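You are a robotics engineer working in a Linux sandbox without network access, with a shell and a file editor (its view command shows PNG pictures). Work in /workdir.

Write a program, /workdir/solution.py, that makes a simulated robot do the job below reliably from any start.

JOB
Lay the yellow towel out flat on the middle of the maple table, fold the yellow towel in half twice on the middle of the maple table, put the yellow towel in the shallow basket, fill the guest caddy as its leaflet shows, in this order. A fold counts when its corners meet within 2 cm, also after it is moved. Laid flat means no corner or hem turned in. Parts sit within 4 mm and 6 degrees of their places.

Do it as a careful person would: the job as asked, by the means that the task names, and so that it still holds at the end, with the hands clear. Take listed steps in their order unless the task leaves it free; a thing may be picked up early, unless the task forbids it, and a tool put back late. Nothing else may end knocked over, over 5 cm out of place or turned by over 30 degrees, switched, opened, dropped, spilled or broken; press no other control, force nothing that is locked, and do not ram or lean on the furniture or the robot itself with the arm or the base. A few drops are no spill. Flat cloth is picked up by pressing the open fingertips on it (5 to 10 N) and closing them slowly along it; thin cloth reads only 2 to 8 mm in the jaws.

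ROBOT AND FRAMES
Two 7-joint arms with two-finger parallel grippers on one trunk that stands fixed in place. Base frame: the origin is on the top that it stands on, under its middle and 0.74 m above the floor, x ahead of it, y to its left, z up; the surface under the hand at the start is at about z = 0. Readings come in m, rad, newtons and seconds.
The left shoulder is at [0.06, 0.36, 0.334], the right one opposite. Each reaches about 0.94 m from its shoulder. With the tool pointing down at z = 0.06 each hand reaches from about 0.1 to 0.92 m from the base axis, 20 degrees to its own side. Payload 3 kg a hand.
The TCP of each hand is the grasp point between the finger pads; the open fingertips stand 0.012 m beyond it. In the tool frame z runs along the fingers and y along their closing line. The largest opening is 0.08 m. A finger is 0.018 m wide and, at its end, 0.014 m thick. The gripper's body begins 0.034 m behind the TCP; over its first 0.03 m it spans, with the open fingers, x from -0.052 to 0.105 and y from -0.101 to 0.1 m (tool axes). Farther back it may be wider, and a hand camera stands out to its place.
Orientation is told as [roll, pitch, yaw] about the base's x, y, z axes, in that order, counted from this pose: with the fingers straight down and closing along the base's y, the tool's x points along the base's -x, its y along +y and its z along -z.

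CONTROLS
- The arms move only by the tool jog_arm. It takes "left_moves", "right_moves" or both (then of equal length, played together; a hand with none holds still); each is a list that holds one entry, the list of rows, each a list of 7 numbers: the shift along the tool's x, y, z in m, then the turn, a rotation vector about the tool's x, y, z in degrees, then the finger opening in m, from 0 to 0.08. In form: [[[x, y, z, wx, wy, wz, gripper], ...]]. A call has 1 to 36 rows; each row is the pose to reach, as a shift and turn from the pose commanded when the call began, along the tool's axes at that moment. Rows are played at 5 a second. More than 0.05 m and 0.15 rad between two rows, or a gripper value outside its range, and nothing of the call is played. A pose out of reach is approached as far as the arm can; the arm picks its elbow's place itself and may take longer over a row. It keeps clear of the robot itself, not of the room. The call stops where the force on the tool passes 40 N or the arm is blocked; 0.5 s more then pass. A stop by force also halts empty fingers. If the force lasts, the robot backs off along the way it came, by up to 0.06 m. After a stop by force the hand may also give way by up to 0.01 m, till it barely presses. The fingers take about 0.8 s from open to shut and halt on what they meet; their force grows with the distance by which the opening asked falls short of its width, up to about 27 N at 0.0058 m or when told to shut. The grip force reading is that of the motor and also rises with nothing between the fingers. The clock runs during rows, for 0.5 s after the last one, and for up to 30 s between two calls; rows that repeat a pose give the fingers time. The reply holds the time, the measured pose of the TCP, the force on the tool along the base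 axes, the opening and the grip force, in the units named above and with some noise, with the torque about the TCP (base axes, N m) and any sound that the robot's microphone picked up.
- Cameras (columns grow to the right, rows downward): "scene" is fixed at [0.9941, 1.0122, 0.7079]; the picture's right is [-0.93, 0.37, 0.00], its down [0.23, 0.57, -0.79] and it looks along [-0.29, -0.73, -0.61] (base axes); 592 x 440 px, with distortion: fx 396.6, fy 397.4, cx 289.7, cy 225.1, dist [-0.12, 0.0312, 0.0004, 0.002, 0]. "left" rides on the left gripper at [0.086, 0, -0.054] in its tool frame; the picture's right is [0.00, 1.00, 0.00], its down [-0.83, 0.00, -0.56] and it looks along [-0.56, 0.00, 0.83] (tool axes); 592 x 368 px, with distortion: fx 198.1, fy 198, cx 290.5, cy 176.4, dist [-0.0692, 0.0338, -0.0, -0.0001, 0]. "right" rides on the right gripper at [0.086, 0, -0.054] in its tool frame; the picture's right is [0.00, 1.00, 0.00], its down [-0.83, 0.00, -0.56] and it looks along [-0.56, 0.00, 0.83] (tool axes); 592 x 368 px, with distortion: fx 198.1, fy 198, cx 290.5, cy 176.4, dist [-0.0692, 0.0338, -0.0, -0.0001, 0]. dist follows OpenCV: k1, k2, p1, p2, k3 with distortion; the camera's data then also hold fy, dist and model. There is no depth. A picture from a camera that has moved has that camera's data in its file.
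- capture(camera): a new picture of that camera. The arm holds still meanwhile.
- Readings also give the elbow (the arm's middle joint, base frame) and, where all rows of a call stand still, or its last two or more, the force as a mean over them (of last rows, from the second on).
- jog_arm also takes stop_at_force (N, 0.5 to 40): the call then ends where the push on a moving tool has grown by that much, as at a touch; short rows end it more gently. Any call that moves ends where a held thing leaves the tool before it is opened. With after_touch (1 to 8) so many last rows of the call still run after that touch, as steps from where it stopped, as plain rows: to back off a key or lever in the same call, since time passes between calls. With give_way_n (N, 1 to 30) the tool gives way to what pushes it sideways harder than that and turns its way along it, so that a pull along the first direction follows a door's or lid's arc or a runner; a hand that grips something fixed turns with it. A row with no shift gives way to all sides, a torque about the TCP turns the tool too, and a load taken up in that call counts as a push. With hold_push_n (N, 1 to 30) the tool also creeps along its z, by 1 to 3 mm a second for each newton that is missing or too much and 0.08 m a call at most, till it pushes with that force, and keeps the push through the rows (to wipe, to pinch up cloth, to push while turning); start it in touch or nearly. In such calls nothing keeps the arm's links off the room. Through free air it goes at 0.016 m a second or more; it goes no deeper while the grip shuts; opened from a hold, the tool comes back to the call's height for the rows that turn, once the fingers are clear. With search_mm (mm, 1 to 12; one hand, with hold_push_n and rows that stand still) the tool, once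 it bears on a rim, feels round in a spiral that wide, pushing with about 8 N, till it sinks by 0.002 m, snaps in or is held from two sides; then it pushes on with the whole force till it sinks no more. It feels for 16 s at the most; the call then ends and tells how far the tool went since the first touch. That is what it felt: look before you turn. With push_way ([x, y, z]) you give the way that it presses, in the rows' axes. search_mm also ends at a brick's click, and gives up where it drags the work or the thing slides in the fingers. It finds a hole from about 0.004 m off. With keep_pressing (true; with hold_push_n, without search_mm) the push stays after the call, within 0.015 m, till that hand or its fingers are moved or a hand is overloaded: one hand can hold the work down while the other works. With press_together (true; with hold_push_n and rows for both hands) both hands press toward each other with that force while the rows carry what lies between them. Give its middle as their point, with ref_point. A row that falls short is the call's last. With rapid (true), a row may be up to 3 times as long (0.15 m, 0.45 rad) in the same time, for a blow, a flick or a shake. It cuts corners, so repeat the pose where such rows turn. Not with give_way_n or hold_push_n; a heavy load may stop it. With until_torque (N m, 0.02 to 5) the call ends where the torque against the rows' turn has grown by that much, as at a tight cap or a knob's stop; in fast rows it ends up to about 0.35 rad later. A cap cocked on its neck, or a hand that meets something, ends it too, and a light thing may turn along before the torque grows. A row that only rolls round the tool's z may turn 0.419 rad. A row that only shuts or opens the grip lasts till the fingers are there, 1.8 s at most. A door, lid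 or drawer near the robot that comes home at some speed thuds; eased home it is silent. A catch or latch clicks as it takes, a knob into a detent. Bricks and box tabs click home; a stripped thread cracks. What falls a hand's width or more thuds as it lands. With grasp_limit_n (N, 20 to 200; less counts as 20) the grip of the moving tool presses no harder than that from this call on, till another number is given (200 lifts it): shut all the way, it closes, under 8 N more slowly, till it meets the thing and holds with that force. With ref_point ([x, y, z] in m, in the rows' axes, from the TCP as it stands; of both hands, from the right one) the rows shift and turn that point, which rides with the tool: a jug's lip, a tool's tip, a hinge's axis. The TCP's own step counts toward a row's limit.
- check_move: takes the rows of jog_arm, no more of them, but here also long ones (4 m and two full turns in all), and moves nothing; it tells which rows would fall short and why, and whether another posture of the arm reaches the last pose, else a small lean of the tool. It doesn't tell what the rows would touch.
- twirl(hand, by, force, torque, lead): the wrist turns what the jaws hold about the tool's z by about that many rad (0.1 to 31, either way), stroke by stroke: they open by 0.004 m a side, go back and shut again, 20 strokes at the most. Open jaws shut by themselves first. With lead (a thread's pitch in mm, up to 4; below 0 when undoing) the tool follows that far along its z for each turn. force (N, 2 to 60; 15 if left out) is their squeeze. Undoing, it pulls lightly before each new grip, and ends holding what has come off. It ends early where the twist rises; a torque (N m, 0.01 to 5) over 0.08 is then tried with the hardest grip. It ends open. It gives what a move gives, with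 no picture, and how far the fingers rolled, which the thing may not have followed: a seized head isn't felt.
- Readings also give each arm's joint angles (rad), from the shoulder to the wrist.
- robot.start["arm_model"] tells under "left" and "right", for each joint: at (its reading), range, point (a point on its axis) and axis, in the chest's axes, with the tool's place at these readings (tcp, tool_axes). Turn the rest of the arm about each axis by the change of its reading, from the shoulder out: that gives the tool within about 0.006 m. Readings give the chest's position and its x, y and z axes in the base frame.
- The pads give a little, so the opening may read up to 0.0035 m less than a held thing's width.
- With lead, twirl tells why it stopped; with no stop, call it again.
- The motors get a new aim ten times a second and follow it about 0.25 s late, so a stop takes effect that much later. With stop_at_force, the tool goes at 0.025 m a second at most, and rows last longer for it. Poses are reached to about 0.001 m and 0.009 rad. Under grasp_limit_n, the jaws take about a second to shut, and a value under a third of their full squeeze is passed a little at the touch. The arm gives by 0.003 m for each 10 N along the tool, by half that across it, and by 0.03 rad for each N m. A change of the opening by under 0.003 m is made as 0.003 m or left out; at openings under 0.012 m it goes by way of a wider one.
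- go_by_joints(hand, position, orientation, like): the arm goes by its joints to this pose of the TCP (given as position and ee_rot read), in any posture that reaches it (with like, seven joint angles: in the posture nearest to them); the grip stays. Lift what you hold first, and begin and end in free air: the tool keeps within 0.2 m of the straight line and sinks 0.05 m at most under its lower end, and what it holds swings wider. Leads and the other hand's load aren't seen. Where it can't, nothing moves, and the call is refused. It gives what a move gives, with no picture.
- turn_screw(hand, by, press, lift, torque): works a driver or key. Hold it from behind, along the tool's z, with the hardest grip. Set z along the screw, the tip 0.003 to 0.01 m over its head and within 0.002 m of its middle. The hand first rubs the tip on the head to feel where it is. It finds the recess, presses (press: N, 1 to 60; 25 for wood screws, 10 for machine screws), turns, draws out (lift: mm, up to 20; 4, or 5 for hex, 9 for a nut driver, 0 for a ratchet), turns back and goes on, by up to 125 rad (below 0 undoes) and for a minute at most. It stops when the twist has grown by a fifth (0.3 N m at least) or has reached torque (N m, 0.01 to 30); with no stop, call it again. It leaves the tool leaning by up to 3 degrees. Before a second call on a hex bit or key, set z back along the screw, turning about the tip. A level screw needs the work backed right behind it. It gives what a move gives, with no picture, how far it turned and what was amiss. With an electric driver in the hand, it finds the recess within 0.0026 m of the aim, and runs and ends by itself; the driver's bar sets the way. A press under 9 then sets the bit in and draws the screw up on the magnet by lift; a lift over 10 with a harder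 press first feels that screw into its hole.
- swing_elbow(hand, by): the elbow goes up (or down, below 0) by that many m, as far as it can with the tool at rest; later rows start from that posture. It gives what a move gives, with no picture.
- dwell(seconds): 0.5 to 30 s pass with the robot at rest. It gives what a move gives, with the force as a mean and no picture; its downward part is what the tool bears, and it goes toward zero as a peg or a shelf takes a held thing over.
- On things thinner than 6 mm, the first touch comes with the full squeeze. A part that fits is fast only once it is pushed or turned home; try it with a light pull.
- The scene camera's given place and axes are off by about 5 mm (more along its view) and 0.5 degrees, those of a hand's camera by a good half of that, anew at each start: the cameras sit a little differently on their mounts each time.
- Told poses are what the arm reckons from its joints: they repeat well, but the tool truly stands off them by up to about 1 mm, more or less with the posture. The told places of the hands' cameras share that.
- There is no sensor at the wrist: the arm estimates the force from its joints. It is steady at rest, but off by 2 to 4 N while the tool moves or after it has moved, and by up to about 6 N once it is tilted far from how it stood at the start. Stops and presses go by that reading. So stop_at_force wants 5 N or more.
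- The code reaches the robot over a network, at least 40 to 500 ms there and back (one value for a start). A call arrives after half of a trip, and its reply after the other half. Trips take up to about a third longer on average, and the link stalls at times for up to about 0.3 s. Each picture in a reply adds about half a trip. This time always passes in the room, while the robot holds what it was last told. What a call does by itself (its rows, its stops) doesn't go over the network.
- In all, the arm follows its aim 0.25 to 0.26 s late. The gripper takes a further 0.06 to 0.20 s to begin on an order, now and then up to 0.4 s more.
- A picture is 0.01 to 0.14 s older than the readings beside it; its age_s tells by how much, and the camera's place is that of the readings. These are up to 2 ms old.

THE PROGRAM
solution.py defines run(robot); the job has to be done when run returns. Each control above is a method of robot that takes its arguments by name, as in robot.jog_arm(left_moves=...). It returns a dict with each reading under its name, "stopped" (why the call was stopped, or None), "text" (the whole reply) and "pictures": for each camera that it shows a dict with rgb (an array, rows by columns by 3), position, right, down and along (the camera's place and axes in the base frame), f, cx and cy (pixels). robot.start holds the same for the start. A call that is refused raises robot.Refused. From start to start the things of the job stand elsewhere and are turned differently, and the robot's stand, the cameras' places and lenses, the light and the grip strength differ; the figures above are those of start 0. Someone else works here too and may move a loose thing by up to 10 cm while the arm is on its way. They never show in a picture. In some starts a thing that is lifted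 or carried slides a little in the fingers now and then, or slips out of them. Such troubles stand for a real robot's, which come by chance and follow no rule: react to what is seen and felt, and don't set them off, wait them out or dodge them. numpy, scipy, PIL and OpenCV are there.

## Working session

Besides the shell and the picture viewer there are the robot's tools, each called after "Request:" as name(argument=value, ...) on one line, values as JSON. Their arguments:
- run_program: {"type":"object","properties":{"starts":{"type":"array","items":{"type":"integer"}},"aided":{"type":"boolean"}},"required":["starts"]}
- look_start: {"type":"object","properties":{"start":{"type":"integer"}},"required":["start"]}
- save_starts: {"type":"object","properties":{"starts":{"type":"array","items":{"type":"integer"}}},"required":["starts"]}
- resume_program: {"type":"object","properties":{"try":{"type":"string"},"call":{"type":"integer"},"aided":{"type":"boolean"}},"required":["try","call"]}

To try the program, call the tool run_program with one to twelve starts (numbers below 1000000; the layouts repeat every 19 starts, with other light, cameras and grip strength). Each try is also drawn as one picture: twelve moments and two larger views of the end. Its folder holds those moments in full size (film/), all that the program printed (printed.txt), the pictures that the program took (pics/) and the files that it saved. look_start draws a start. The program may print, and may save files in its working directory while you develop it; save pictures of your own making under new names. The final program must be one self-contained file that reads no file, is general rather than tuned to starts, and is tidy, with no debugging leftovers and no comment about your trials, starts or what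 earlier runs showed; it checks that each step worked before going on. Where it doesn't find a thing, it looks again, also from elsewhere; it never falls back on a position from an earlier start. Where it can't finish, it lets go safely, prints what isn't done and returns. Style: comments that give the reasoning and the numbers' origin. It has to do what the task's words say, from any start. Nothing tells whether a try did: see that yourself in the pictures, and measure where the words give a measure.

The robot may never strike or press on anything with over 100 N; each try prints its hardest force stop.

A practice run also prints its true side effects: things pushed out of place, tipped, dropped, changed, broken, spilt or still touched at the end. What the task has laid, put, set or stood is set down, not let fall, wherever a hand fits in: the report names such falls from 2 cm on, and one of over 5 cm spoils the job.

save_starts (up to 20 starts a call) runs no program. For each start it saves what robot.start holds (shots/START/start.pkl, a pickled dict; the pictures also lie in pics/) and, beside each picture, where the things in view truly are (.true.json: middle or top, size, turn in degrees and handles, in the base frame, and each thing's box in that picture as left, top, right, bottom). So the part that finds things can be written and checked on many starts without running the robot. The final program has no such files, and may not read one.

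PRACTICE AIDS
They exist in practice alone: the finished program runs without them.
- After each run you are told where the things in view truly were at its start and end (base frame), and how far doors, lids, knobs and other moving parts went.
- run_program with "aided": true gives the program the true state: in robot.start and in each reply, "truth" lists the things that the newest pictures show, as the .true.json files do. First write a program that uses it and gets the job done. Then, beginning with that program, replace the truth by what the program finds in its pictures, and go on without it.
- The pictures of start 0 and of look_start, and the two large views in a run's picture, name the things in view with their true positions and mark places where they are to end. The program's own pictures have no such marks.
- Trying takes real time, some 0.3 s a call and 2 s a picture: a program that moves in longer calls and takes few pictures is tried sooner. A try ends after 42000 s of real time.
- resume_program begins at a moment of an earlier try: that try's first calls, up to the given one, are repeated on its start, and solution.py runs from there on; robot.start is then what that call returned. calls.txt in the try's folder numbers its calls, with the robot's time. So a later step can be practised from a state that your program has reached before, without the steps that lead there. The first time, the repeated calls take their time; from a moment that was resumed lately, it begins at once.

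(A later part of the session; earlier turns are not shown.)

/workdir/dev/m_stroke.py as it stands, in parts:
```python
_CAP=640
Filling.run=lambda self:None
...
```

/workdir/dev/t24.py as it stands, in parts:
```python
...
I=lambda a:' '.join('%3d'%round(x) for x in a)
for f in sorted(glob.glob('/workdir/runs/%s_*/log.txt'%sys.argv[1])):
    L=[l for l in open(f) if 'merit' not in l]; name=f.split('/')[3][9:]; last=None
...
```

```bash
cd /workdir; sed -i 's/_CAP=640/_CAP=600/' dev/m_stroke.py; python3 build.py dev/m_stroke.py
```

```text
1885 lines
```

Request:
run_program(starts=[1300,1301,1302,1303,1304,1305,1306,1307,1308,1309,1311,1312], aided=true)

```text
start 1300: the program ran to its end; ended at 602 s after 274 calls; force stops 0; side effects: towel basket was pushed out of place; fingertip towel is still touched; picture: runs/076_start1300/film.png
truly, at the start (base frame, m): yellow towel middle [0.537, 0.179, 0.022], its own corners [[0.521, 0.118, 0.003], [0.447, 0.237, 0.004], [0.508, 0.241, 0.041], [0.594, 0.086, 0.003]], 29% lying open; middle of the maple table top [0.46, 0.18, 0.0], turned 90.0 degrees; towel basket top [0.499, 0.412, 0.008], turned 100.0 degrees; bamboo guest caddy middle [0.655, -0.199, 0.008], turned -104.0 degrees; mini shampoo middle [0.421, -0.107, 0.043], turned 82.0 degrees; mini lotion middle [0.4, -0.261, 0.043], turned 82.0 degrees; mini body wash middle [0.414, -0.156, 0.043], turned 82.0 degrees; votive candle middle [0.407, -0.209, 0.025], turned 82.0 degrees; round guest dish middle [0.488, -0.13, 0.015], turned 82.0 degrees; guest cup middle [0.471, -0.259, 0.039], turned 82.0 degrees; round guest soap middle [0.481, -0.196, 0.015], turned 82.0 degrees; shallow basket middle [0.499, 0.412, 0.023],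 turned 100.0 degrees; gray toiletry tray middle [0.447, -0.189, 0.007], turned 82.0 degrees
truly, at the end (base frame, m): yellow towel middle [0.563, 0.297, 0.085], its own corners [[0.531, 0.319, 0.003], [0.567, 0.413, 0.28], [0.649, 0.331, 0.051], [0.553, 0.135, 0.152]], 27% lying open; middle of the maple table top [0.46, 0.18, 0.0], turned 90.0 degrees; towel basket top [0.281, 0.444, 0.008], turned 2.0 degrees; bamboo guest caddy middle [0.655, -0.199, 0.008], turned -104.0 degrees; mini shampoo middle [0.421, -0.107, 0.043], turned 82.0 degrees; mini lotion middle [0.4, -0.261, 0.043], turned 82.0 degrees; mini body wash middle [0.414, -0.156, 0.043], turned 82.0 degrees; votive candle middle [0.407, -0.209, 0.025], turned 82.0 degrees; round guest dish middle [0.488, -0.13, 0.015], turned 82.0 degrees; guest cup middle [0.471, -0.259, 0.039], turned 82.0 degrees; round guest soap middle [0.481, -0.196, 0.015], turned 82.0 degrees; shallow basket middle [0.281, 0.444, 0.023], turned 2.0 degrees; gray toiletry tray middle [0.447, -0.189, 0.007], turned 82.0 degrees; guest caddy leaflet middle [0.211, -0.046, 0.133], turned 97.0 degrees
Trouble: a pinch came up empty.
Trouble: a pinch came up empty.
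TIME UP

start 1301: the program ran to its end; ended at 461 s after 246 calls; force stops 0; side effects: towel basket was pushed out of place; picture: runs/076_start1301/film.png
truly, at the start (base frame, m): yellow towel middle [0.537, 0.329, 0.022], its own corners [[0.521, 0.268, 0.003], [0.447, 0.387, 0.004], [0.51, 0.392, 0.041], [0.593, 0.235, 0.003]], 29% lying open; middle of the maple table top [0.46, 0.33, 0.0], turned 90.0 degrees; towel basket top [0.531, 0.569, 0.008], turned 88.0 degrees; bamboo guest caddy middle [0.631, -0.008, 0.008], turned 100.0 degrees; mini shampoo middle [0.405, 0.054, 0.043], turned 95.0 degrees; mini lotion middle [0.418, -0.101, 0.043], turned 95.0 degrees; mini body wash middle [0.409, 0.005, 0.043], turned 95.0 degrees; votive candle middle [0.414, -0.048, 0.025], turned 95.0 degrees; round guest dish middle [0.476, 0.047, 0.015], turned 95.0 degrees; guest cup middle [0.487, -0.083, 0.039], turned 95.0 degrees; round guest soap middle [0.484, -0.02, 0.015], turned 95.0 degrees; gray toiletry tray middle [0.448, -0.02, 0.007], turned 95.0 degrees; shallow basket middle [0.531, 0.569, 0.023], turned 88.0 degrees; guest caddy leaflet middle [0.21, 0.07, 0.133], turned 98.0 degrees; red t-shirt middle [0.347, -0.311, 0.036], its own corners (two of the hem, then the upper outer ends) [[0.426, -0.307, 0.005], [0.354, -0.315, 0.005], [0.298, -0.213, 0.005], [0.402, -0.388, 0.005]], the middle of its top edge [0.263, -0.288, 0.009], 20% lying open; small wash tub middle [0.35, -0.302, 0.023], turned 90.0 degrees
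truly, at the end (base frame, m): yellow towel middle [0.47, 0.452, 0.019], its own corners [[0.584, 0.488, 0.015], [0.574, 0.498, 0.011], [0.576, 0.505, 0.027], [0.584, 0.487, 0.021]], 28% lying open; middle of the maple table top [0.46, 0.33, 0.0], turned 90.0 degrees; towel basket top [0.464, 0.453, 0.008], turned -26.0 degrees; bamboo guest caddy middle [0.631, -0.059, 0.008], turned 100.0 degrees; mini shampoo middle [0.383, 0.018, 0.026], turned 128.0 degrees; mini lotion middle [0.418, -0.101, 0.043], turned 95.0 degrees; mini body wash middle [0.41, 0.004, 0.043], turned 95.0 degrees; votive candle middle [0.414, -0.048, 0.025], turned 95.0 degrees; round guest dish middle [0.476, 0.047, 0.015], turned 95.0 degrees; guest cup middle [0.487, -0.083, 0.039], turned 95.0 degrees; round guest soap middle [0.484, -0.02, 0.015], turned 95.0 degrees; shallow basket middle [0.464, 0.453, 0.023], turned -26.0 degrees; red t-shirt middle [0.347, -0.311, 0.036], its own corners (two of the hem, then the upper outer ends) [[0.426, -0.307, 0.005], [0.354, -0.315, 0.005], [0.298, -0.213, 0.005], [0.402, -0.388, 0.005]], the middle of its top edge [0.263, -0.288, 0.009], 20% lying open; small wash tub middle [0.35, -0.302, 0.023], turned 90.0 degrees
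Done: the towel lies folded in the basket and the caddy is filled.

start 1302: the program ran to its end; ended at 461 s after 259 calls; force stops 0; side effects: towel basket was pushed out of place; picture: runs/076_start1302/film.png
truly, at the start (base frame, m): yellow towel middle [0.537, 0.279, 0.022], its own corners [[0.521, 0.218, 0.003], [0.447, 0.337, 0.004], [0.51, 0.342, 0.041], [0.593, 0.185, 0.003]], 29% lying open; middle of the maple table top [0.46, 0.28, 0.0], turned 90.0 degrees; towel basket top [0.548, 0.574, 0.008], turned 87.0 degrees; bamboo guest caddy middle [0.648, -0.005, 0.008], turned -79.0 degrees; mini shampoo middle [0.437, -0.004, 0.043], turned 78.0 degrees; mini lotion middle [0.406, -0.156, 0.043], turned 78.0 degrees; mini body wash middle [0.427, -0.053, 0.043], turned 78.0 degrees; votive candle middle [0.417, -0.105, 0.025], turned 78.0 degrees; round guest dish middle [0.503, -0.031, 0.015], turned 78.0 degrees; guest cup middle [0.477, -0.159, 0.039], turned 78.0 degrees; round guest soap middle [0.492, -0.097, 0.015], turned 78.0 degrees; shallow basket middle [0.548, 0.574, 0.023], turned 87.0 degrees; gray toiletry tray middle [0.458, -0.087, 0.007], turned 78.0 degrees; guest caddy leaflet middle [0.226, 0.007, 0.133], turned 93.0 degrees
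truly, at the end (base frame, m): yellow towel middle [0.457, 0.422, 0.02], its own corners [[0.558, 0.486, 0.027], [0.567, 0.469, 0.022], [0.565, 0.468, 0.016], [0.565, 0.465, 0.011]], 27% lying open; middle of the maple table top [0.46, 0.28, 0.0], turned 90.0 degrees; towel basket top [0.449, 0.434, 0.008], turned 154.0 degrees; bamboo guest caddy middle [0.668, -0.137, 0.008], turned -80.0 degrees; mini shampoo middle [0.437, -0.004, 0.043], turned 78.0 degrees; mini lotion middle [0.406, -0.156, 0.043], turned 78.0 degrees; mini body wash middle [0.427, -0.053, 0.043], turned 78.0 degrees; votive candle middle [0.417, -0.105, 0.025], turned 78.0 degrees; round guest dish middle [0.503, -0.031, 0.015], turned 78.0 degrees; guest cup middle [0.477, -0.159, 0.039], turned 78.0 degrees; round guest soap middle [0.492, -0.097, 0.015], turned 78.0 degrees; shallow basket middle [0.449, 0.434, 0.023], turned 154.0 degrees; red t-shirt middle [0.347, -0.361, 0.036], its own corners (two of the hem, then the upper outer ends) [[0.426, -0.357, 0.005], [0.354, -0.365, 0.005], [0.298, -0.263, 0.005], [0.402, -0.438, 0.005]], the middle of its top edge [0.263, -0.338, 0.009], 20% lying open; small wash tub middle [0.35, -0.352, 0.023], turned 90.0 degrees
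Trouble: a layer of the towel was left behind.
Done: the towel lies folded in the basket and the caddy is filled.

start 1303: the program ran to its end; ended at 388 s after 213 calls; force stops 0; side effects: towel basket was pushed out of place; picture: runs/076_start1303/film.png
truly, at the start (base frame, m): yellow towel middle [0.537, 0.279, 0.022], its own corners [[0.521, 0.218, 0.003], [0.447, 0.337, 0.004], [0.51, 0.342, 0.041], [0.593, 0.185, 0.003]], 29% lying open; middle of the maple table top [0.46, 0.28, 0.0], turned 90.0 degrees; towel basket top [0.489, 0.637, 0.008], turned 93.0 degrees; bamboo guest caddy middle [0.644, -0.125, 0.008], turned 87.0 degrees; mini shampoo middle [0.403, -0.013, 0.043], turned 95.0 degrees; mini lotion middle [0.418, -0.168, 0.043], turned 95.0 degrees; mini body wash middle [0.408, -0.062, 0.043], turned 95.0 degrees; votive candle middle [0.413, -0.115, 0.025], turned 95.0 degrees; round guest dish middle [0.474, -0.02, 0.015], turned 95.0 degrees; guest cup middle [0.486, -0.149, 0.039], turned 95.0 degrees; round guest soap middle [0.482, -0.086, 0.015], turned 95.0 degrees; shallow basket middle [0.489, 0.637, 0.023], turned 93.0 degrees; gray toiletry tray middle [0.447, -0.087, 0.007], turned 95.0 degrees
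truly, at the end (base frame, m): yellow towel middle [0.473, 0.419, 0.021], its own corners [[0.571, 0.475, 0.011], [0.585, 0.46, 0.011], [0.585, 0.459, 0.017], [0.584, 0.462, 0.028]], 26% lying open; middle of the maple table top [0.46, 0.28, 0.0], turned 90.0 degrees; towel basket top [0.46, 0.425, 0.008], turned -26.0 degrees; bamboo guest caddy middle [0.644, -0.125, 0.008], turned 87.0 degrees; mini shampoo middle [0.403, -0.013, 0.043], turned 95.0 degrees; mini lotion middle [0.418, -0.168, 0.043], turned 95.0 degrees; mini body wash middle [0.408, -0.062, 0.043], turned 95.0 degrees; votive candle middle [0.413, -0.115, 0.025], turned 95.0 degrees; round guest dish middle [0.474, -0.02, 0.015], turned 95.0 degrees; guest cup middle [0.486, -0.149, 0.039], turned 95.0 degrees; round guest soap middle [0.482, -0.086, 0.015], turned 95.0 degrees; shallow basket middle [0.46, 0.425, 0.023], turned -26.0 degrees; red t-shirt middle [0.347, -0.361, 0.036], its own corners (two of the hem, then the upper outer ends) [[0.426, -0.357, 0.005], [0.354, -0.365, 0.005], [0.298, -0.263, 0.005], [0.402, -0.438, 0.005]], the middle of its top edge [0.263, -0.338, 0.009], 20% lying open; small wash tub middle [0.35, -0.352, 0.023], turned 90.0 degrees
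Done: the towel lies folded in the basket and the caddy is filled.

start 1304: the program ran to its end; ended at 432 s after 227 calls; force stops 0; side effects: towel basket was pushed out of place; picture: runs/076_start1304/film.png
truly, at the start (base frame, m): yellow towel middle [0.537, 0.179, 0.022], its own corners [[0.521, 0.118, 0.003], [0.447, 0.237, 0.004], [0.51, 0.242, 0.041], [0.593, 0.085, 0.003]], 29% lying open; middle of the maple table top [0.46, 0.18, 0.0], turned 90.0 degrees; towel basket top [0.524, 0.508, 0.008], turned 95.0 degrees; bamboo guest caddy middle [0.611, -0.205, 0.008], turned -86.0 degrees; mini shampoo middle [0.402, -0.098, 0.043], turned 90.0 degrees; mini lotion middle [0.4, -0.254, 0.043], turned 90.0 degrees; mini body wash middle [0.401, -0.148, 0.043], turned 90.0 degrees; votive candle middle [0.401, -0.201, 0.025], turned 90.0 degrees; round guest dish middle [0.471, -0.113, 0.015], turned 90.0 degrees; guest cup middle [0.47, -0.243, 0.039], turned 90.0 degrees; round guest soap middle [0.473, -0.18, 0.015], turned 90.0 degrees; gray toiletry tray middle [0.438, -0.176, 0.007], turned 90.0 degrees; shallow basket middle [0.524, 0.508, 0.023], turned 95.0 degrees; guest caddy leaflet middle [0.22, -0.04, 0.133], turned 91.0 degrees; red t-shirt middle [0.347, -0.461, 0.036], its own corners (two of the hem, then the upper outer ends) [[0.426, -0.457, 0.005], [0.354, -0.465, 0.005], [0.298, -0.363, 0.005], [0.402, -0.538, 0.005]], the middle of its top edge [0.263, -0.438, 0.009], 20% lying open; small wash tub middle [0.35, -0.452, 0.023], turned 90.0 degrees
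truly, at the end (base frame, m): yellow towel middle [0.488, 0.353, 0.02], its own corners [[0.589, 0.416, 0.028], [0.599, 0.403, 0.02], [0.598, 0.403, 0.014], [0.586, 0.405, 0.011]], 28% lying open; middle of the maple table top [0.46, 0.18, 0.0], turned 90.0 degrees; towel basket top [0.478, 0.356, 0.008], turned 155.0 degrees; bamboo guest caddy middle [0.611, -0.205, 0.008], turned -86.0 degrees; mini shampoo middle [0.402, -0.098, 0.043], turned 90.0 degrees; mini lotion middle [0.4, -0.254, 0.043], turned 90.0 degrees; mini body wash middle [0.401, -0.148, 0.043], turned 90.0 degrees; votive candle middle [0.401, -0.201, 0.025], turned 90.0 degrees; round guest dish middle [0.471, -0.113, 0.015], turned 90.0 degrees; guest cup middle [0.47, -0.243, 0.039], turned 90.0 degrees; round guest soap middle [0.473, -0.18, 0.015], turned 90.0 degrees; red t-shirt middle [0.347, -0.461, 0.036], its own corners (two of the hem, then the upper outer ends) [[0.426, -0.457, 0.005], [0.354, -0.465, 0.005], [0.298, -0.363, 0.005], [0.402, -0.538, 0.005]], the middle of its top edge [0.263, -0.438, 0.009], 20% lying open; small wash tub middle [0.35, -0.452, 0.023], turned 90.0 degrees; shallow basket middle [0.478, 0.356, 0.023], turned 155.0 degrees; small towel tub middle [0.416, 0.805, 0.023], turned 91.0 degrees
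Done: the towel lies folded in the basket and the caddy is filled.

start 1305: the program ran to its end; ended at 602 s after 295 calls; force stops 0; side effects: towel basket was pushed out of place; fingertip towel is still touched; picture: runs/076_start1305/film.png
truly, at the start (base frame, m): yellow towel middle [0.537, 0.179, 0.022], its own corners [[0.521, 0.118, 0.003], [0.447, 0.237, 0.004], [0.51, 0.242, 0.041], [0.593, 0.085, 0.003]], 29% lying open; middle of the maple table top [0.46, 0.18, 0.0], turned 90.0 degrees; towel basket top [0.546, 0.413, 0.008], turned 87.0 degrees; bamboo guest caddy middle [0.634, -0.148, 0.008], turned 111.0 degrees; mini shampoo middle [0.408, -0.092, 0.043], turned 90.0 degrees; mini lotion middle [0.408, -0.248, 0.043], turned 90.0 degrees; mini body wash middle [0.408, -0.142, 0.043], turned 90.0 degrees; votive candle middle [0.408, -0.195, 0.025], turned 90.0 degrees; round guest dish middle [0.478, -0.106, 0.015], turned 90.0 degrees; guest cup middle [0.478, -0.236, 0.039], turned 90.0 degrees; round guest soap middle [0.48, -0.173, 0.015], turned 90.0 degrees; shallow basket middle [0.546, 0.413, 0.023], turned 87.0 degrees; gray toiletry tray middle [0.445, -0.17, 0.007], turned 90.0 degrees
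truly, at the end (base frame, m): yellow towel middle [0.553, 0.342, 0.072], its own corners [[0.544, 0.148, 0.022], [0.595, 0.459, 0.023], [0.543, 0.426, 0.285], [0.711, 0.339, 0.003]], 37% lying open; middle of the maple table top [0.46, 0.18, 0.0], turned 90.0 degrees; towel basket top [0.282, 0.439, 0.008], turned 2.0 degrees; bamboo guest caddy middle [0.634, -0.148, 0.008], turned 111.0 degrees; mini shampoo middle [0.408, -0.092, 0.043], turned 90.0 degrees; mini lotion middle [0.408, -0.248, 0.043], turned 90.0 degrees; mini body wash middle [0.408, -0.142, 0.043], turned 90.0 degrees; votive candle middle [0.408, -0.195, 0.025], turned 90.0 degrees; round guest dish middle [0.478, -0.106, 0.015], turned 90.0 degrees; guest cup middle [0.478, -0.236, 0.039], turned 90.0 degrees; round guest soap middle [0.48, -0.173, 0.015], turned 90.0 degrees; shallow basket middle [0.282, 0.439, 0.023], turned 2.0 degrees; gray toiletry tray middle [0.445, -0.17, 0.007], turned 90.0 degrees; guest caddy leaflet middle [0.202, -0.05, 0.133], turned 89.0 degrees; steamer hull middle [0.375, 0.188, -0.326], turned 90.0 degrees
Trouble: stopped in row 5 (right hand): the held thing left the tool; the commanded pose is now the measured one.
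Trouble: a pinch came up empty.
Trouble: stopped in row 3 (left hand): the held thing left the tool; the commanded pose is now the measured one.
Trouble: stopped in row 4 (left hand): the held thing left the tool; the commanded pose is now the measured one.
TIME UP

start 1306: the program ran to its end; ended at 413 s after 222 calls; force stops 0; side effects: towel basket was pushed out of place; picture: runs/076_start1306/film.png
truly, at the start (base frame, m): yellow towel middle [0.537, 0.279, 0.022], its own corners [[0.521, 0.218, 0.003], [0.447, 0.337, 0.004], [0.51, 0.342, 0.041], [0.593, 0.185, 0.003]], 29% lying open; middle of the maple table top [0.46, 0.28, 0.0], turned 90.0 degrees; towel basket top [0.479, 0.561, 0.008], turned 94.0 degrees; bamboo guest caddy middle [0.636, -0.047, 0.008], turned 105.0 degrees; mini shampoo middle [0.41, -0.015, 0.043], turned 93.0 degrees; mini lotion middle [0.419, -0.171, 0.043], turned 93.0 degrees; mini body wash middle [0.413, -0.065, 0.043], turned 93.0 degrees; votive candle middle [0.416, -0.118, 0.025], turned 93.0 degrees; round guest dish middle [0.481, -0.025, 0.015], turned 93.0 degrees; guest cup middle [0.488, -0.155, 0.039], turned 93.0 degrees; round guest soap middle [0.486, -0.092, 0.015], turned 93.0 degrees; gray toiletry tray middle [0.451, -0.091, 0.007], turned 93.0 degrees; shallow basket middle [0.479, 0.561, 0.023], turned 94.0 degrees; guest caddy leaflet middle [0.192, 0.005, 0.133], turned 88.0 degrees
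truly, at the end (base frame, m): yellow towel middle [0.475, 0.425, 0.021], its own corners [[0.582, 0.479, 0.011], [0.583, 0.471, 0.016], [0.584, 0.472, 0.022], [0.574, 0.489, 0.03]], 26% lying open; middle of the maple table top [0.46, 0.28, 0.0], turned 90.0 degrees; towel basket top [0.464, 0.426, 0.008], turned -25.0 degrees; bamboo guest caddy middle [0.636, -0.047, 0.008], turned 105.0 degrees; mini shampoo middle [0.41, -0.015, 0.043], turned 93.0 degrees; mini lotion middle [0.419, -0.171, 0.043], turned 93.0 degrees; mini body wash middle [0.413, -0.065, 0.043], turned 93.0 degrees; votive candle middle [0.416, -0.118, 0.025], turned 93.0 degrees; round guest dish middle [0.481, -0.025, 0.015], turned 93.0 degrees; guest cup middle [0.488, -0.155, 0.039], turned 93.0 degrees; round guest soap middle [0.486, -0.092, 0.015], turned 93.0 degrees; shallow basket middle [0.464, 0.426, 0.023], turned -25.0 degrees; red t-shirt middle [0.347, -0.361, 0.036], its own corners (two of the hem, then the upper outer ends) [[0.426, -0.357, 0.005], [0.354, -0.365, 0.005], [0.298, -0.263, 0.005], [0.402, -0.438, 0.005]], the middle of its top edge [0.263, -0.338, 0.009], 20% lying open; small wash tub middle [0.35, -0.352, 0.023], turned 90.0 degrees
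Done: the towel lies folded in the basket and the caddy is filled.

start 1307: the program ran to its end; ended at 403 s after 223 calls; force stops 0; side effects: towel basket was pushed out of place; picture: runs/076_start1307/film.png
truly, at the start (base frame, m): yellow towel middle [0.537, -0.121, 0.022], its own corners [[0.521, -0.182, 0.003], [0.447, -0.063, 0.004], [0.51, -0.058, 0.041], [0.593, -0.215, 0.003]], 29% lying open; middle of the maple table top [0.46, -0.12, 0.0], turned 90.0 degrees; towel basket top [0.512, 0.164, 0.008], turned 80.0 degrees; bamboo guest caddy middle [0.65, -0.441, 0.008], turned 85.0 degrees; mini shampoo middle [0.408, -0.402, 0.043], turned 99.0 degrees; mini lotion middle [0.431, -0.556, 0.043], turned 99.0 degrees; mini body wash middle [0.415, -0.451, 0.043], turned 99.0 degrees; votive candle middle [0.423, -0.504, 0.025], turned 99.0 degrees; round guest dish middle [0.479, -0.405, 0.015], turned 99.0 degrees; guest cup middle [0.499, -0.534, 0.039], turned 99.0 degrees; round guest soap middle [0.491, -0.471, 0.015], turned 99.0 degrees; guest caddy leaflet middle [0.235, -0.405, 0.133], turned 89.0 degrees; gray toiletry tray middle [0.456, -0.473, 0.007], turned 99.0 degrees; shallow basket middle [0.512, 0.164, 0.023], turned 80.0 degrees; red t-shirt middle [0.347, -0.761, 0.036], its own corners (two of the hem, then the upper outer ends) [[0.426, -0.757, 0.005], [0.354, -0.765, 0.005], [0.298, -0.663, 0.005], [0.402, -0.838, 0.005]], the middle of its top edge [0.263, -0.738, 0.009], 20% lying open; small wash tub middle [0.35, -0.752, 0.023], turned 90.0 degrees
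truly, at the end (base frame, m): yellow towel middle [0.477, 0.054, 0.023], its own corners [[0.486, -0.053, 0.016], [0.537, -0.039, 0.03], [0.486, -0.066, 0.027], [0.485, -0.056, 0.021]], 25% lying open; middle of the maple table top [0.46, -0.12, 0.0], turned 90.0 degrees; towel basket top [0.468, 0.058, 0.008], turned 156.0 degrees; bamboo guest caddy middle [0.65, -0.441, 0.008], turned 85.0 degrees; mini shampoo middle [0.408, -0.402, 0.043], turned 99.0 degrees; mini lotion middle [0.431, -0.556, 0.043], turned 99.0 degrees; mini body wash middle [0.415, -0.451, 0.043], turned 99.0 degrees; votive candle middle [0.423, -0.504, 0.025], turned 99.0 degrees; round guest dish middle [0.479, -0.405, 0.015], turned 99.0 degrees; guest cup middle [0.499, -0.534, 0.039], turned 99.0 degrees; round guest soap middle [0.491, -0.471, 0.015], turned 99.0 degrees; guest caddy leaflet middle [0.235, -0.405, 0.133], turned 89.0 degrees; gray toiletry tray middle [0.456, -0.473, 0.007], turned 99.0 degrees; small towel tub middle [0.327, 0.529, 0.023], turned 91.0 degrees; red t-shirt middle [0.347, -0.761, 0.036], its own corners (two of the hem, then the upper outer ends) [[0.426, -0.757, 0.005], [0.354, -0.765, 0.005], [0.298, -0.663, 0.005], [0.402, -0.838, 0.005]], the middle of its top edge [0.263, -0.738, 0.009], 20% lying open; small wash tub middle [0.35, -0.752, 0.023], turned 90.0 degrees
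Done: the towel lies folded in the basket and the caddy is filled.

start 1308: the program ran to its end; ended at 475 s after 226 calls; force stops 0; side effects: towel basket was pushed out of place; picture: runs/076_start1308/film.png
truly, at the start (base frame, m): yellow towel middle [0.537, 0.279, 0.022], its own corners [[0.521, 0.218, 0.003], [0.447, 0.337, 0.004], [0.51, 0.342, 0.041], [0.593, 0.185, 0.003]], 29% lying open; middle of the maple table top [0.46, 0.28, 0.0], turned 90.0 degrees; towel basket top [0.525, 0.553, 0.008], turned 65.0 degrees; bamboo guest caddy middle [0.637, -0.123, 0.008], turned -179.0 degrees; mini shampoo middle [0.408, 0.008, 0.043], turned 90.0 degrees; mini lotion middle [0.408, -0.148, 0.043], turned 90.0 degrees; mini body wash middle [0.408, -0.042, 0.043], turned 90.0 degrees; votive candle middle [0.408, -0.095, 0.025], turned 90.0 degrees; round guest dish middle [0.478, -0.006, 0.015], turned 90.0 degrees; guest cup middle [0.478, -0.136, 0.039], turned 90.0 degrees; round guest soap middle [0.48, -0.073, 0.015], turned 90.0 degrees; shallow basket middle [0.525, 0.553, 0.023], turned 65.0 degrees; gray toiletry tray middle [0.445, -0.07, 0.007], turned 90.0 degrees
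truly, at the end (base frame, m): yellow towel middle [0.465, 0.422, 0.021], its own corners [[0.566, 0.475, 0.011], [0.573, 0.471, 0.016], [0.575, 0.471, 0.022], [0.564, 0.49, 0.029]], 27% lying open; middle of the maple table top [0.46, 0.28, 0.0], turned 90.0 degrees; towel basket top [0.456, 0.433, 0.008], turned 154.0 degrees; bamboo guest caddy middle [0.637, -0.123, 0.008], turned -179.0 degrees; mini shampoo middle [0.408, 0.008, 0.043], turned 90.0 degrees; mini lotion middle [0.408, -0.148, 0.043], turned 90.0 degrees; mini body wash middle [0.408, -0.042, 0.043], turned 90.0 degrees; votive candle middle [0.408, -0.095, 0.025], turned 90.0 degrees; round guest dish middle [0.478, -0.006, 0.015], turned 90.0 degrees; guest cup middle [0.478, -0.136, 0.039], turned 90.0 degrees; round guest soap middle [0.48, -0.073, 0.015], turned 90.0 degrees; shallow basket middle [0.456, 0.433, 0.023], turned 154.0 degrees; red t-shirt middle [0.347, -0.361, 0.036], its own corners (two of the hem, then the upper outer ends) [[0.426, -0.357, 0.005], [0.354, -0.365, 0.005], [0.298, -0.263, 0.005], [0.402, -0.438, 0.005]], the middle of its top edge [0.263, -0.338, 0.009], 20% lying open; small wash tub middle [0.35, -0.352, 0.023], turned 90.0 degrees
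Done: the towel lies folded in the basket and the caddy is filled.

start 1309: the program ran to its end; ended at 387 s after 215 calls; force stops 0; side effects: towel basket was pushed out of place; picture: runs/076_start1309/film.png
truly, at the start (base frame, m): yellow towel middle [0.536, 0.177, 0.024], its own corners [[0.521, 0.118, 0.003], [0.449, 0.24, 0.003], [0.503, 0.226, 0.052], [0.592, 0.084, 0.003]], 27% lying open; middle of the maple table top [0.46, 0.18, 0.0], turned 90.0 degrees; towel basket top [0.504, 0.428, 0.008], turned 61.0 degrees; bamboo guest caddy middle [0.637, -0.166, 0.008], turned 92.0 degrees; mini shampoo middle [0.422, -0.095, 0.043], turned 88.0 degrees; mini lotion middle [0.417, -0.251, 0.043], turned 88.0 degrees; mini body wash middle [0.421, -0.145, 0.043], turned 88.0 degrees; votive candle middle [0.419, -0.198, 0.025], turned 88.0 degrees; round guest dish middle [0.492, -0.111, 0.015], turned 88.0 degrees; guest cup middle [0.487, -0.241, 0.039], turned 88.0 degrees; round guest soap middle [0.491, -0.178, 0.015], turned 88.0 degrees; gray toiletry tray middle [0.457, -0.174, 0.007], turned 88.0 degrees; shallow basket middle [0.504, 0.428, 0.023], turned 61.0 degrees
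truly, at the end (base frame, m): yellow towel middle [0.481, 0.355, 0.023], its own corners [[0.578, 0.418, 0.011], [0.581, 0.411, 0.014], [0.584, 0.411, 0.019], [0.575, 0.427, 0.03]], 25% lying open; middle of the maple table top [0.46, 0.18, 0.0], turned 90.0 degrees; towel basket top [0.469, 0.365, 0.008], turned 155.0 degrees; bamboo guest caddy middle [0.637, -0.166, 0.008], turned 92.0 degrees; mini shampoo middle [0.422, -0.095, 0.043], turned 88.0 degrees; mini lotion middle [0.417, -0.251, 0.043], turned 88.0 degrees; mini body wash middle [0.421, -0.145, 0.043], turned 88.0 degrees; votive candle middle [0.419, -0.198, 0.025], turned 88.0 degrees; round guest dish middle [0.492, -0.111, 0.015], turned 88.0 degrees; guest cup middle [0.487, -0.241, 0.039], turned 88.0 degrees; round guest soap middle [0.491, -0.178, 0.015], turned 88.0 degrees; red t-shirt middle [0.347, -0.461, 0.036], its own corners (two of the hem, then the upper outer ends) [[0.426, -0.457, 0.005], [0.354, -0.465, 0.005], [0.298, -0.363, 0.005], [0.402, -0.538, 0.005]], the middle of its top edge [0.263, -0.438, 0.009], 20% lying open; small wash tub middle [0.35, -0.452, 0.023], turned 90.0 degrees; shallow basket middle [0.469, 0.365, 0.023], turned 155.0 degrees
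Done: the towel lies folded in the basket and the caddy is filled.

start 1311: the program ran to its end; ended at 399 s after 228 calls; force stops 0; side effects: towel basket was pushed out of place; picture: runs/076_start1311/film.png
truly, at the start (base frame, m): yellow towel middle [0.537, 0.179, 0.022], its own corners [[0.521, 0.118, 0.003], [0.447, 0.237, 0.004], [0.51, 0.242, 0.041], [0.593, 0.085, 0.003]], 29% lying open; middle of the maple table top [0.46, 0.18, 0.0], turned 90.0 degrees; towel basket top [0.507, 0.483, 0.008], turned 110.0 degrees; bamboo guest caddy middle [0.648, -0.106, 0.008], turned -94.0 degrees; mini shampoo middle [0.406, -0.099, 0.043], turned 91.0 degrees; mini lotion middle [0.408, -0.255, 0.043], turned 91.0 degrees; mini body wash middle [0.406, -0.149, 0.043], turned 91.0 degrees; votive candle middle [0.407, -0.202, 0.025], turned 91.0 degrees; round guest dish middle [0.476, -0.112, 0.015], turned 91.0 degrees; guest cup middle [0.478, -0.242, 0.039], turned 91.0 degrees; round guest soap middle [0.479, -0.179, 0.015], turned 91.0 degrees; shallow basket middle [0.507, 0.483, 0.023], turned 110.0 degrees; gray toiletry tray middle [0.444, -0.177, 0.007], turned 91.0 degrees
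truly, at the end (base frame, m): yellow towel middle [0.487, 0.355, 0.019], its own corners [[0.591, 0.407, 0.032], [0.598, 0.391, 0.018], [0.601, 0.396, 0.012], [0.588, 0.406, 0.011]], 28% lying open; middle of the maple table top [0.46, 0.18, 0.0], turned 90.0 degrees; towel basket top [0.476, 0.358, 0.008], turned -25.0 degrees; bamboo guest caddy middle [0.648, -0.106, 0.008], turned -94.0 degrees; mini shampoo middle [0.406, -0.099, 0.043], turned 91.0 degrees; mini lotion middle [0.408, -0.255, 0.043], turned 91.0 degrees; mini body wash middle [0.406, -0.149, 0.043], turned 91.0 degrees; votive candle middle [0.407, -0.202, 0.025], turned 91.0 degrees; round guest dish middle [0.476, -0.112, 0.015], turned 91.0 degrees; guest cup middle [0.478, -0.242, 0.039], turned 91.0 degrees; round guest soap middle [0.479, -0.179, 0.015], turned 91.0 degrees; red t-shirt middle [0.347, -0.461, 0.036], its own corners (two of the hem, then the upper outer ends) [[0.426, -0.457, 0.005], [0.354, -0.465, 0.005], [0.298, -0.363, 0.005], [0.402, -0.538, 0.005]], the middle of its top edge [0.263, -0.438, 0.009], 20% lying open; small wash tub middle [0.35, -0.452, 0.023], turned 90.0 degrees; shallow basket middle [0.476, 0.358, 0.023], turned -25.0 degrees; small towel tub middle [0.312, 0.791, 0.023], turned 102.0 degrees
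Trouble: a pinch came up empty.
Done: the towel lies folded in the basket and the caddy is filled.

start 1312: the program ran to its end; ended at 422 s after 223 calls; force stops 0; side effects: towel basket was pushed out of place; picture: runs/076_start1312/film.png
truly, at the start (base frame, m): yellow towel middle [0.537, 0.279, 0.022], its own corners [[0.521, 0.218, 0.003], [0.447, 0.337, 0.004], [0.51, 0.342, 0.041], [0.593, 0.185, 0.003]], 29% lying open; middle of the maple table top [0.46, 0.28, 0.0], turned 90.0 degrees; towel basket top [0.512, 0.521, 0.008], turned 81.0 degrees; bamboo guest caddy middle [0.651, 0.011, 0.008], turned 82.0 degrees; mini shampoo middle [0.433, -0.015, 0.043], turned 78.0 degrees; mini lotion middle [0.401, -0.168, 0.043], turned 78.0 degrees; mini body wash middle [0.423, -0.064, 0.043], turned 78.0 degrees; votive candle middle [0.412, -0.116, 0.025], turned 78.0 degrees; round guest dish middle [0.498, -0.043, 0.015], turned 78.0 degrees; guest cup middle [0.472, -0.17, 0.039], turned 78.0 degrees; round guest soap middle [0.487, -0.109, 0.015], turned 78.0 degrees; shallow basket middle [0.512, 0.521, 0.023], turned 81.0 degrees; gray toiletry tray middle [0.453, -0.099, 0.007], turned 78.0 degrees
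truly, at the end (base frame, m): yellow towel middle [0.475, 0.435, 0.021], its own corners [[0.568, 0.501, 0.011], [0.585, 0.485, 0.011], [0.584, 0.485, 0.017], [0.573, 0.49, 0.029]], 26% lying open; middle of the maple table top [0.46, 0.28, 0.0], turned 90.0 degrees; towel basket top [0.464, 0.43, 0.008], turned -26.0 degrees; bamboo guest caddy middle [0.667, -0.059, 0.008], turned 82.0 degrees; mini shampoo middle [0.433, -0.015, 0.043], turned 78.0 degrees; mini lotion middle [0.401, -0.168, 0.043], turned 78.0 degrees; mini body wash middle [0.423, -0.064, 0.043], turned 78.0 degrees; votive candle middle [0.412, -0.116, 0.025], turned 78.0 degrees; round guest dish middle [0.498, -0.043, 0.015], turned 78.0 degrees; guest cup middle [0.472, -0.17, 0.039], turned 78.0 degrees; round guest soap middle [0.487, -0.109, 0.015], turned 78.0 degrees; shallow basket middle [0.464, 0.43, 0.023], turned -26.0 degrees; red t-shirt middle [0.347, -0.361, 0.036], its own corners (two of the hem, then the upper outer ends) [[0.426, -0.357, 0.005], [0.354, -0.365, 0.005], [0.298, -0.263, 0.005], [0.402, -0.438, 0.005]], the middle of its top edge [0.263, -0.338, 0.009], 20% lying open; small wash tub middle [0.35, -0.352, 0.023], turned 90.0 degrees
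Trouble: a finger landed on the caddy.
Done: the towel lies folded in the basket and the caddy is filled.
```

```bash
cd /workdir; python3 dev/t24.py 076 2>/dev/null | head -30; grep "^S start\|^S open\|^S pat\|^stroke\|^smooth" runs/076_*/log.txt | sed 's/runs\/076_start//; s/\/log.txt//' | cut -c1-100
```

```text
1301 2 [2,0] [5,0] [3 6] f6
1301   4   out -13   0   0  -7  along   5   0   0   6  gap 14 [-2  5] f9
1302 2 [8,2] [2,3] [1 4] f6
1302 2 [8,3] [2,2] [-5  1] f7
1302   4   out -10  -4   4  -1  along   2   1  -1   9  gap 14 [2 7] f7
1303 2 [1,3] [2,3] [-1  5] f5
1303   4   out -16  -1   1   0  along   5   1  -1   5  gap 19 [0 2] f8
1304 2 [2,-1] [3,-1] [-1  1] f7
1304   4   out -13  -3   3  -4  along   3   0   0   2  gap 16 [-3  5] f8
1306 2 [2,2] [3,1] [-2  5] f6
1306   4   out -12   0   0 -13  along   5   0   0  13  gap 18 [1 3] f11
1307 2 [3,1] [3,1] [-2  3] f6
1307   4   out -15  -3   3  -1  along   2  -1   1   7  gap 18 [5 5] f10
1308 2 [0,3] [3,5] [-1  5] f6
1308   4   out -14  -3   3 -15  along   6   0   0  12  gap 22 [-1  7] f14
1309 2 [1,2] [5,5] [-1  6] f5
1309   4   out -11  -1   1 -11  along   3  -1   1  12  gap 17 [-1  4] f11
1311 2 [8,0] [3,2] [0 7] f5
1311   4   out  -8  -2   2  -3  along   4   1  -1   5  gap 12 [-4  5] f9
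1312 2 [0,0] [3,3] [-2  7] f8
1312   4   out -16   0   0  -2  along   4   0   0   5  gap 17 [-2  3] f7
table 10 mean out -13  -2   2  -6 along   4   0   0   8 sd out   3   1   1   5 along   1   1   1   4
1301:S start out -13   0   0  -7 | along   5   0   0   6 | z   3   8  14  19 | gap 14 | in 287 145 t
1301:S open  out -14   0   0 -16 | along   3   0   0   9 | z  11  15  21  27 | gap 19 | in  93 105 t
1301:smooth [8.7,-22.8] 15.17 ledge 17
1301:S pat   out -14   0   0 -16 | along   2   0   0   9 | z  11  15  21  27 | gap 19 | in 129  80 t
1301:stroke z 0.038 6 tcp 38.7 34.9 f [-0.2,2.0,2.6] [-1.4,2.7,6.9]
1301:S pat   out -14   0   0 -16 | along   2   0   0   9 | z  11  15  21  27 | gap 19 | in  23  48 t
1301:stroke z 0.043 0 tcp 43.4 42.9 f [0.2,0.2,-0.7] [-0.2,1.0,-0.8]
1301:S pat   out -13   0   0 -16 | along   4   0   0  10 | z  11  15  21  27 | gap 19 | in  20  51 t
1301:stroke z 0.039 0 tcp 39.6 39.2 f [1.1,-1.2,0.5] [-2.0,1.2,1.6]
1301:S pat   out -14   0   0 -15 | along   4   0   0  12 | z  11  15  21  27 | gap 20 | in  18  65 t
1301:smooth [6.4,5.6] 11.12 ledge 18
1302:S start out -10  -4   4  -1 | along   2   1  -1   9 | z   3   7  12  18 | gap 14 | in 290 150 t
1302:S open  out   2  -1   1 -14 | along  -3  -1   1  11 | z  11  16  22  27 | gap 22 | in  91 105 t
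1302:smooth [3.9,-20.1] 13.37 ledge 17
1302:S pat   out   2  -1   1 -15 | along  -3  -1   1  11 | z  11  16  22  27 | gap 22 | in 127  78 t
1302:stroke z 0.039 0 tcp 39.6 39.6 f [0.4,0.5,1.9] [-2.2,1.9,0.1]
1302:S pat   out   2  -1   1 -15 | along  -4   0   0  11 | z  11  16  22  27 | gap 22 | in  25  43 t
1302:stroke z 0.038 6 tcp 38.3 34.6 f [-0.8,0.5,0.6] [-4.7,0.6,4.3]
1302:S pat   out   1  -1   1 -15 | along  -4  -1   1  12 | z  11  16  22  27 | gap 22 | in  24  59 t
1302:stroke z 0.043 0 tcp 43.2 43 f [1.7,-0.2,-1.3] [2.0,1.3,-1.4]
1302:S pat   out   1  -1   1 -15 | along  -4  -1   1  12 | z  11  16  22  27 | gap 22 | in  24  60 t
1302:smooth [2.5,-7.7] 12.09 ledge 14
1303:S start out -16  -1   1   0 | along   5   1  -1   5 | z   3   4   9  18 | gap 19 | in 297 156 t
1303:S open  out -20   0   0  -2 | along   3   0   0   1 | z  11  11  17  29 | gap 21 | in  99 103 t
1303:smooth [2.9,-26.0] 10.66 ledge 2
1303:S pat   out -20   0   0  -2 | along   3   0   0   1 | z  11  11  17  29 | gap 21 | in 132  82 t
1303:stroke z 0.043 0 tcp 42.6 42.6 f [1.5,0.8,0.4] [0.2,-0.4,-1.6]
1303:S pat   out -20   0   0  -2 | along   4   0   0   1 | z  11  11  17  28 | gap 21 | in  26  45 t
1303:stroke z 0.039 0 tcp 39.5 39 f [-0.1,-0.9,1.5] [-1.9,0.0,0.2]
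1303:S pat   out -19   0   0  -1 | along   6   0   0   1 | z  11  11  17  28 | gap 21 | in  23  59 t
1303:stroke z 0.038 6 tcp 39.7 35.8 f [-1.4,1.9,2.6] [-3.6,3.4,4.3]
1303:S pat   out -19   0   0  -2 | along   8   0   0   2 | z  11  11  17  28 | gap 21 | in  18  75 t
1303:smooth [2.6,-7.3] 9.794 ledge 3
1304:S start out -13  -3   3  -4 | along   3   0   0   2 | z   3   6  11  18 | gap 16 | in 297 148 t
1304:S open  out -12   0   0 -14 | along  -4   0   0   6 | z  11  14  20  29 | gap 15 | in  97 104 t
1304:smooth [9.2,-10.6] 11.41 ledge 15
1304:S pat   out -12   0   0 -14 | along  -4   0   0   6 | z  11  14  20  29 | gap 15 | in 128  86 t
1304:stroke z 0.043 0 tcp 42.9 43.4 f [0.6,-1.5,1.6] [-0.3,-0.2,-0.3]
1304:S pat   out -12   0   0 -13 | along  -4   0   0   6 | z  11  14  20  29 | gap 14 | in  28  38 t
1304:stroke z 0.039 0 tcp 39.3 39.2 f [1.6,0.2,0.4] [-0.7,1.2,-0.5]
1304:S pat   out -12   0   0 -14 | along  -3   0   0   7 | z  11  14  20  28 | gap 16 | in  25  52 t
1304:stroke z 0.038 6 tcp 38.2 34.7 f [0.4,1.3,2.5] [-3.2,0.8,6.1]
1304:S pat   out -12   0   0 -14 | along  -3   0   0   8 | z  11  14  20  28 | gap 16 | in  23  67 t
1304:smooth [5.8,3.0] 12.94 ledge 14
1306:S start out -12   0   0 -13 | along   5   0   0  13 | z   3   6  12  20 | gap 18 | in 286 150 t
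1306:S open  out  -4   0   0 -17 | along   5  -1   1   8 | z  11  16  22  30 | gap 19 | in  99 104 t
1306:smooth [1.5,-22.6] 10.07 ledge 18
1306:S pat   out  -4   0   0 -17 | along   5  -1   1   8 | z  11  16  22  30 | gap 19 | in 133  80 t
1306:stroke z 0.043 0 tcp 42.9 42.7 f [0.7,0.5,0.2] [-1.1,2.1,0.2]
1306:S pat   out  -4   0   0 -16 | along   5   0   0   9 | z  11  16  22  30 | gap 19 | in  28  34 t
1306:stroke z 0.039 0 tcp 40 39.6 f [-0.1,1.4,1.5] [-1.9,2.2,0.8]
1306:S pat   out  -4   0   0 -16 | along   6   0   0  10 | z  11  16  22  30 | gap 20 | in  26  49 t
1306:stroke z 0.038 6 tcp 38.7 33.2 f [1.8,-0.9,-0.5] [-2.1,0.2,8.2]
1306:S pat   out  -5   0   0 -16 | along   6  -1   1  11 | z  11  16  22  30 | gap 20 | in  23  64 t
1306:smooth [0.4,-6.8] 14.02 ledge 15
1307:S start out -15  -3   3  -1 | along   2  -1   1   7 | z   3   7  13  19 | gap 18 | in -32 152 t
1307:S open  out  58   0   0   4 | along -32  -2   2  11 | z  17  16  21  27 | gap 69 | in  99  83 t
1307:smooth [1.9,-26.3] 29.78 ledge 39
1307:S pat   out  59   0   0   4 | along -31  -2   2  11 | z  17  16  21  27 | gap 69 | in  69  61 t
1307:stroke z 0.039 0 tcp 39.2 39.2 f [-0.4,0.1,0.7] [-0.7,0.4,1.4]
1307:S pat   out  55  -1   1   5 | along -34  -1   1  10 | z  20  16  21  27 | gap 67 | in  24  22 t
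1307:stroke z 0.038 6 tcp 38.2 34.4 f [-0.3,-0.7,0.7] [-2.8,1.0,4.5]
1307:S pat   out  43  -1   1   5 | along -36  -2   2  11 | z  30  16  21  27 | gap 60 | in  23  36 t
1307:stroke z 0.043 0 tcp 42.9 43.1 f [1.8,0.6,1.3] [0.8,2.9,-1.1]
1307:S pat   out  41   0   0   5 | along -35  -2   2  10 | z  30  16  21  27 | gap 58 | in  23  39 t
1307:smooth [1.2,-13.2] 27.11 ledge 36
1308:S start out -14  -3   3 -15 | along   6   0   0  12 | z   3   4   8  20 | gap 22 | in 288 162 t
1308:S open  out  -9  -1   1 -18 | along  -1   0   0  10 | z  11  16  22  29 | gap 21 | in  98 104 t
1308:smooth [6.4,-31.9] 12.31 ledge 57
1308:S pat   out  -9  -1   1 -19 | along  -2   0   0   9 | z  11  16  22  29 | gap 21 | in 132  78 t
1308:stroke z 0.038 6 tcp 38.8 35.1 f [-0.3,-0.6,2.3] [-2.9,0.1,5.6]
1308:S pat   out  -8  -1   1 -17 | along  -1   0   0  10 | z  11  16  22  29 | gap 20 | in  27  41 t
1308:stroke z 0.043 0 tcp 43.1 43.1 f [1.0,-0.7,0.7] [-0.4,0.1,-0.1]
1308:S pat   out -10  -1   1 -18 | along  -1   0   0  11 | z  11  16  22  29 | gap 22 | in  26  45 t
1308:stroke z 0.039 0 tcp 39.9 39.3 f [1.0,0.8,1.1] [-0.1,1.0,0.2]
1308:S pat   out  -9  -1   1 -18 | along   0   0   0  12 | z  11  16  22  29 | gap 22 | in  23  59 t
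1308:smooth [6.7,-7.2] 11.69 ledge 18
1309:S start out -11  -1   1 -11 | along   3  -1   1  12 | z   3   5  10  20 | gap 17 | in 290 166 t
1309:S open  out  -7  -1   1 -15 | along   4  -1   1   9 | z  11  14  19  31 | gap 18 | in  98  99 t
1309:smooth [5.0,-31.6] 13.38 ledge 18
1309:S pat   out  -7  -1   1 -15 | along   3  -1   1   8 | z  11  14  19  31 | gap 18 | in 135  74 t
1309:stroke z 0.038 6 tcp 38.1 34 f [-0.5,-0.4,-0.6] [-3.3,0.6,6.4]
1309:S pat   out  -7  -1   1 -15 | along   3  -1   1   9 | z  11  14  19  31 | gap 19 | in  30  40 t
1309:stroke z 0.043 0 tcp 43.2 43.1 f [-1.1,0.4,0.4] [-1.7,1.1,-2.6]
1309:S pat   out  -7  -1   1 -14 | along   3  -1   1   9 | z  11  14  19  30 | gap 18 | in  29  40 t
1309:stroke z 0.039 0 tcp 39.3 38.7 f [1.4,1.3,1.3] [0.3,1.4,0.1]
1309:S pat   out  -7  -1   1 -14 | along   4  -1   1  11 | z  11  14  19  30 | gap 18 | in  25  55 t
1309:smooth [4.3,-12.4] 12.49 ledge 18
1311:S start out  -8  -2   2  -3 | along   4   1  -1   5 | z   3   8  12  22 | gap 12 | in 276 146 t
1311:S open  out -16   0   0 -14 | along   4   3  -3   6 | z  11  11  17  33 | gap 18 | in  95 105 t
1311:smooth [7.0,-21.2] 15.68 ledge 18
1311:S pat   out -16  -1   1 -14 | along   2   3  -3   5 | z  11  11  17  33 | gap 18 | in 133  75 t
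1311:stroke z 0.038 6 tcp 37.9 35.1 f [0.0,1.1,2.3] [-2.1,-0.3,4.0]
1311:S pat   out -17  -1   1 -14 | along   3   3  -3   5 | z  11  11  17  32 | gap 18 | in  28  40 t
1311:stroke z 0.043 0 tcp 42.7 42.6 f [-0.4,0.0,1.7] [-0.7,0.2,1.7]
1311:S pat   out -16  -1   1 -14 | along   5   3  -3   6 | z  11  11  18  31 | gap 19 | in  25  50 t
1311:stroke z 0.039 0 tcp 39.2 39 f [-0.2,2.8,3.4] [-1.3,4.1,1.8]
1311:S pat   out -16   0   0 -14 | along   5   3  -3   8 | z  11  12  18  32 | gap 18 | in  21  64 t
1311:smooth [6.5,2.6] 11.19 ledge 15
1312:S start out -16   0   0  -2 | along   4   0   0   5 | z   3   3   9  19 | gap 17 | in 291 162 t
1312:S open  out -22   1  -1 -13 | along   5   0   0  -2 | z  11  11  17  28 | gap 23 | in 102 104 t
1312:smooth [2.0,-10.7] 16.58 ledge 17
1312:S pat   out -22   1  -1 -13 | along   6   0   0  -2 | z  11  11  17  28 | gap 23 | in 134  85 t
1312:stroke z 0.038 6 tcp 39.2 35.7 f [-0.4,-1.4,0.9] [-2.3,1.0,4.2]
1312:S pat   out -23   0   0 -13 | along   6   0   0  -1 | z  11  11  17  28 | gap 23 | in  31  48 t
1312:stroke z 0.043 0 tcp 42.7 43.1 f [-1.0,0.7,1.5] [-3.2,2.0,0.3]
1312:S pat   out -22   0   0 -12 | along   6   0   0  -1 | z  11  11  17  29 | gap 23 | in  30  50 t
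1312:stroke z 0.039 0 tcp 39.6 39.8 f [1.0,-0.9,1.2] [-0.5,1.3,-0.4]
1312:S pat   out -22   0   0 -13 | along   8   0   0   0 | z  11  11  17  29 | gap 23 | in  26  64 t
1312:smooth [2.1,-1.2] 9.314 ledge 16
```

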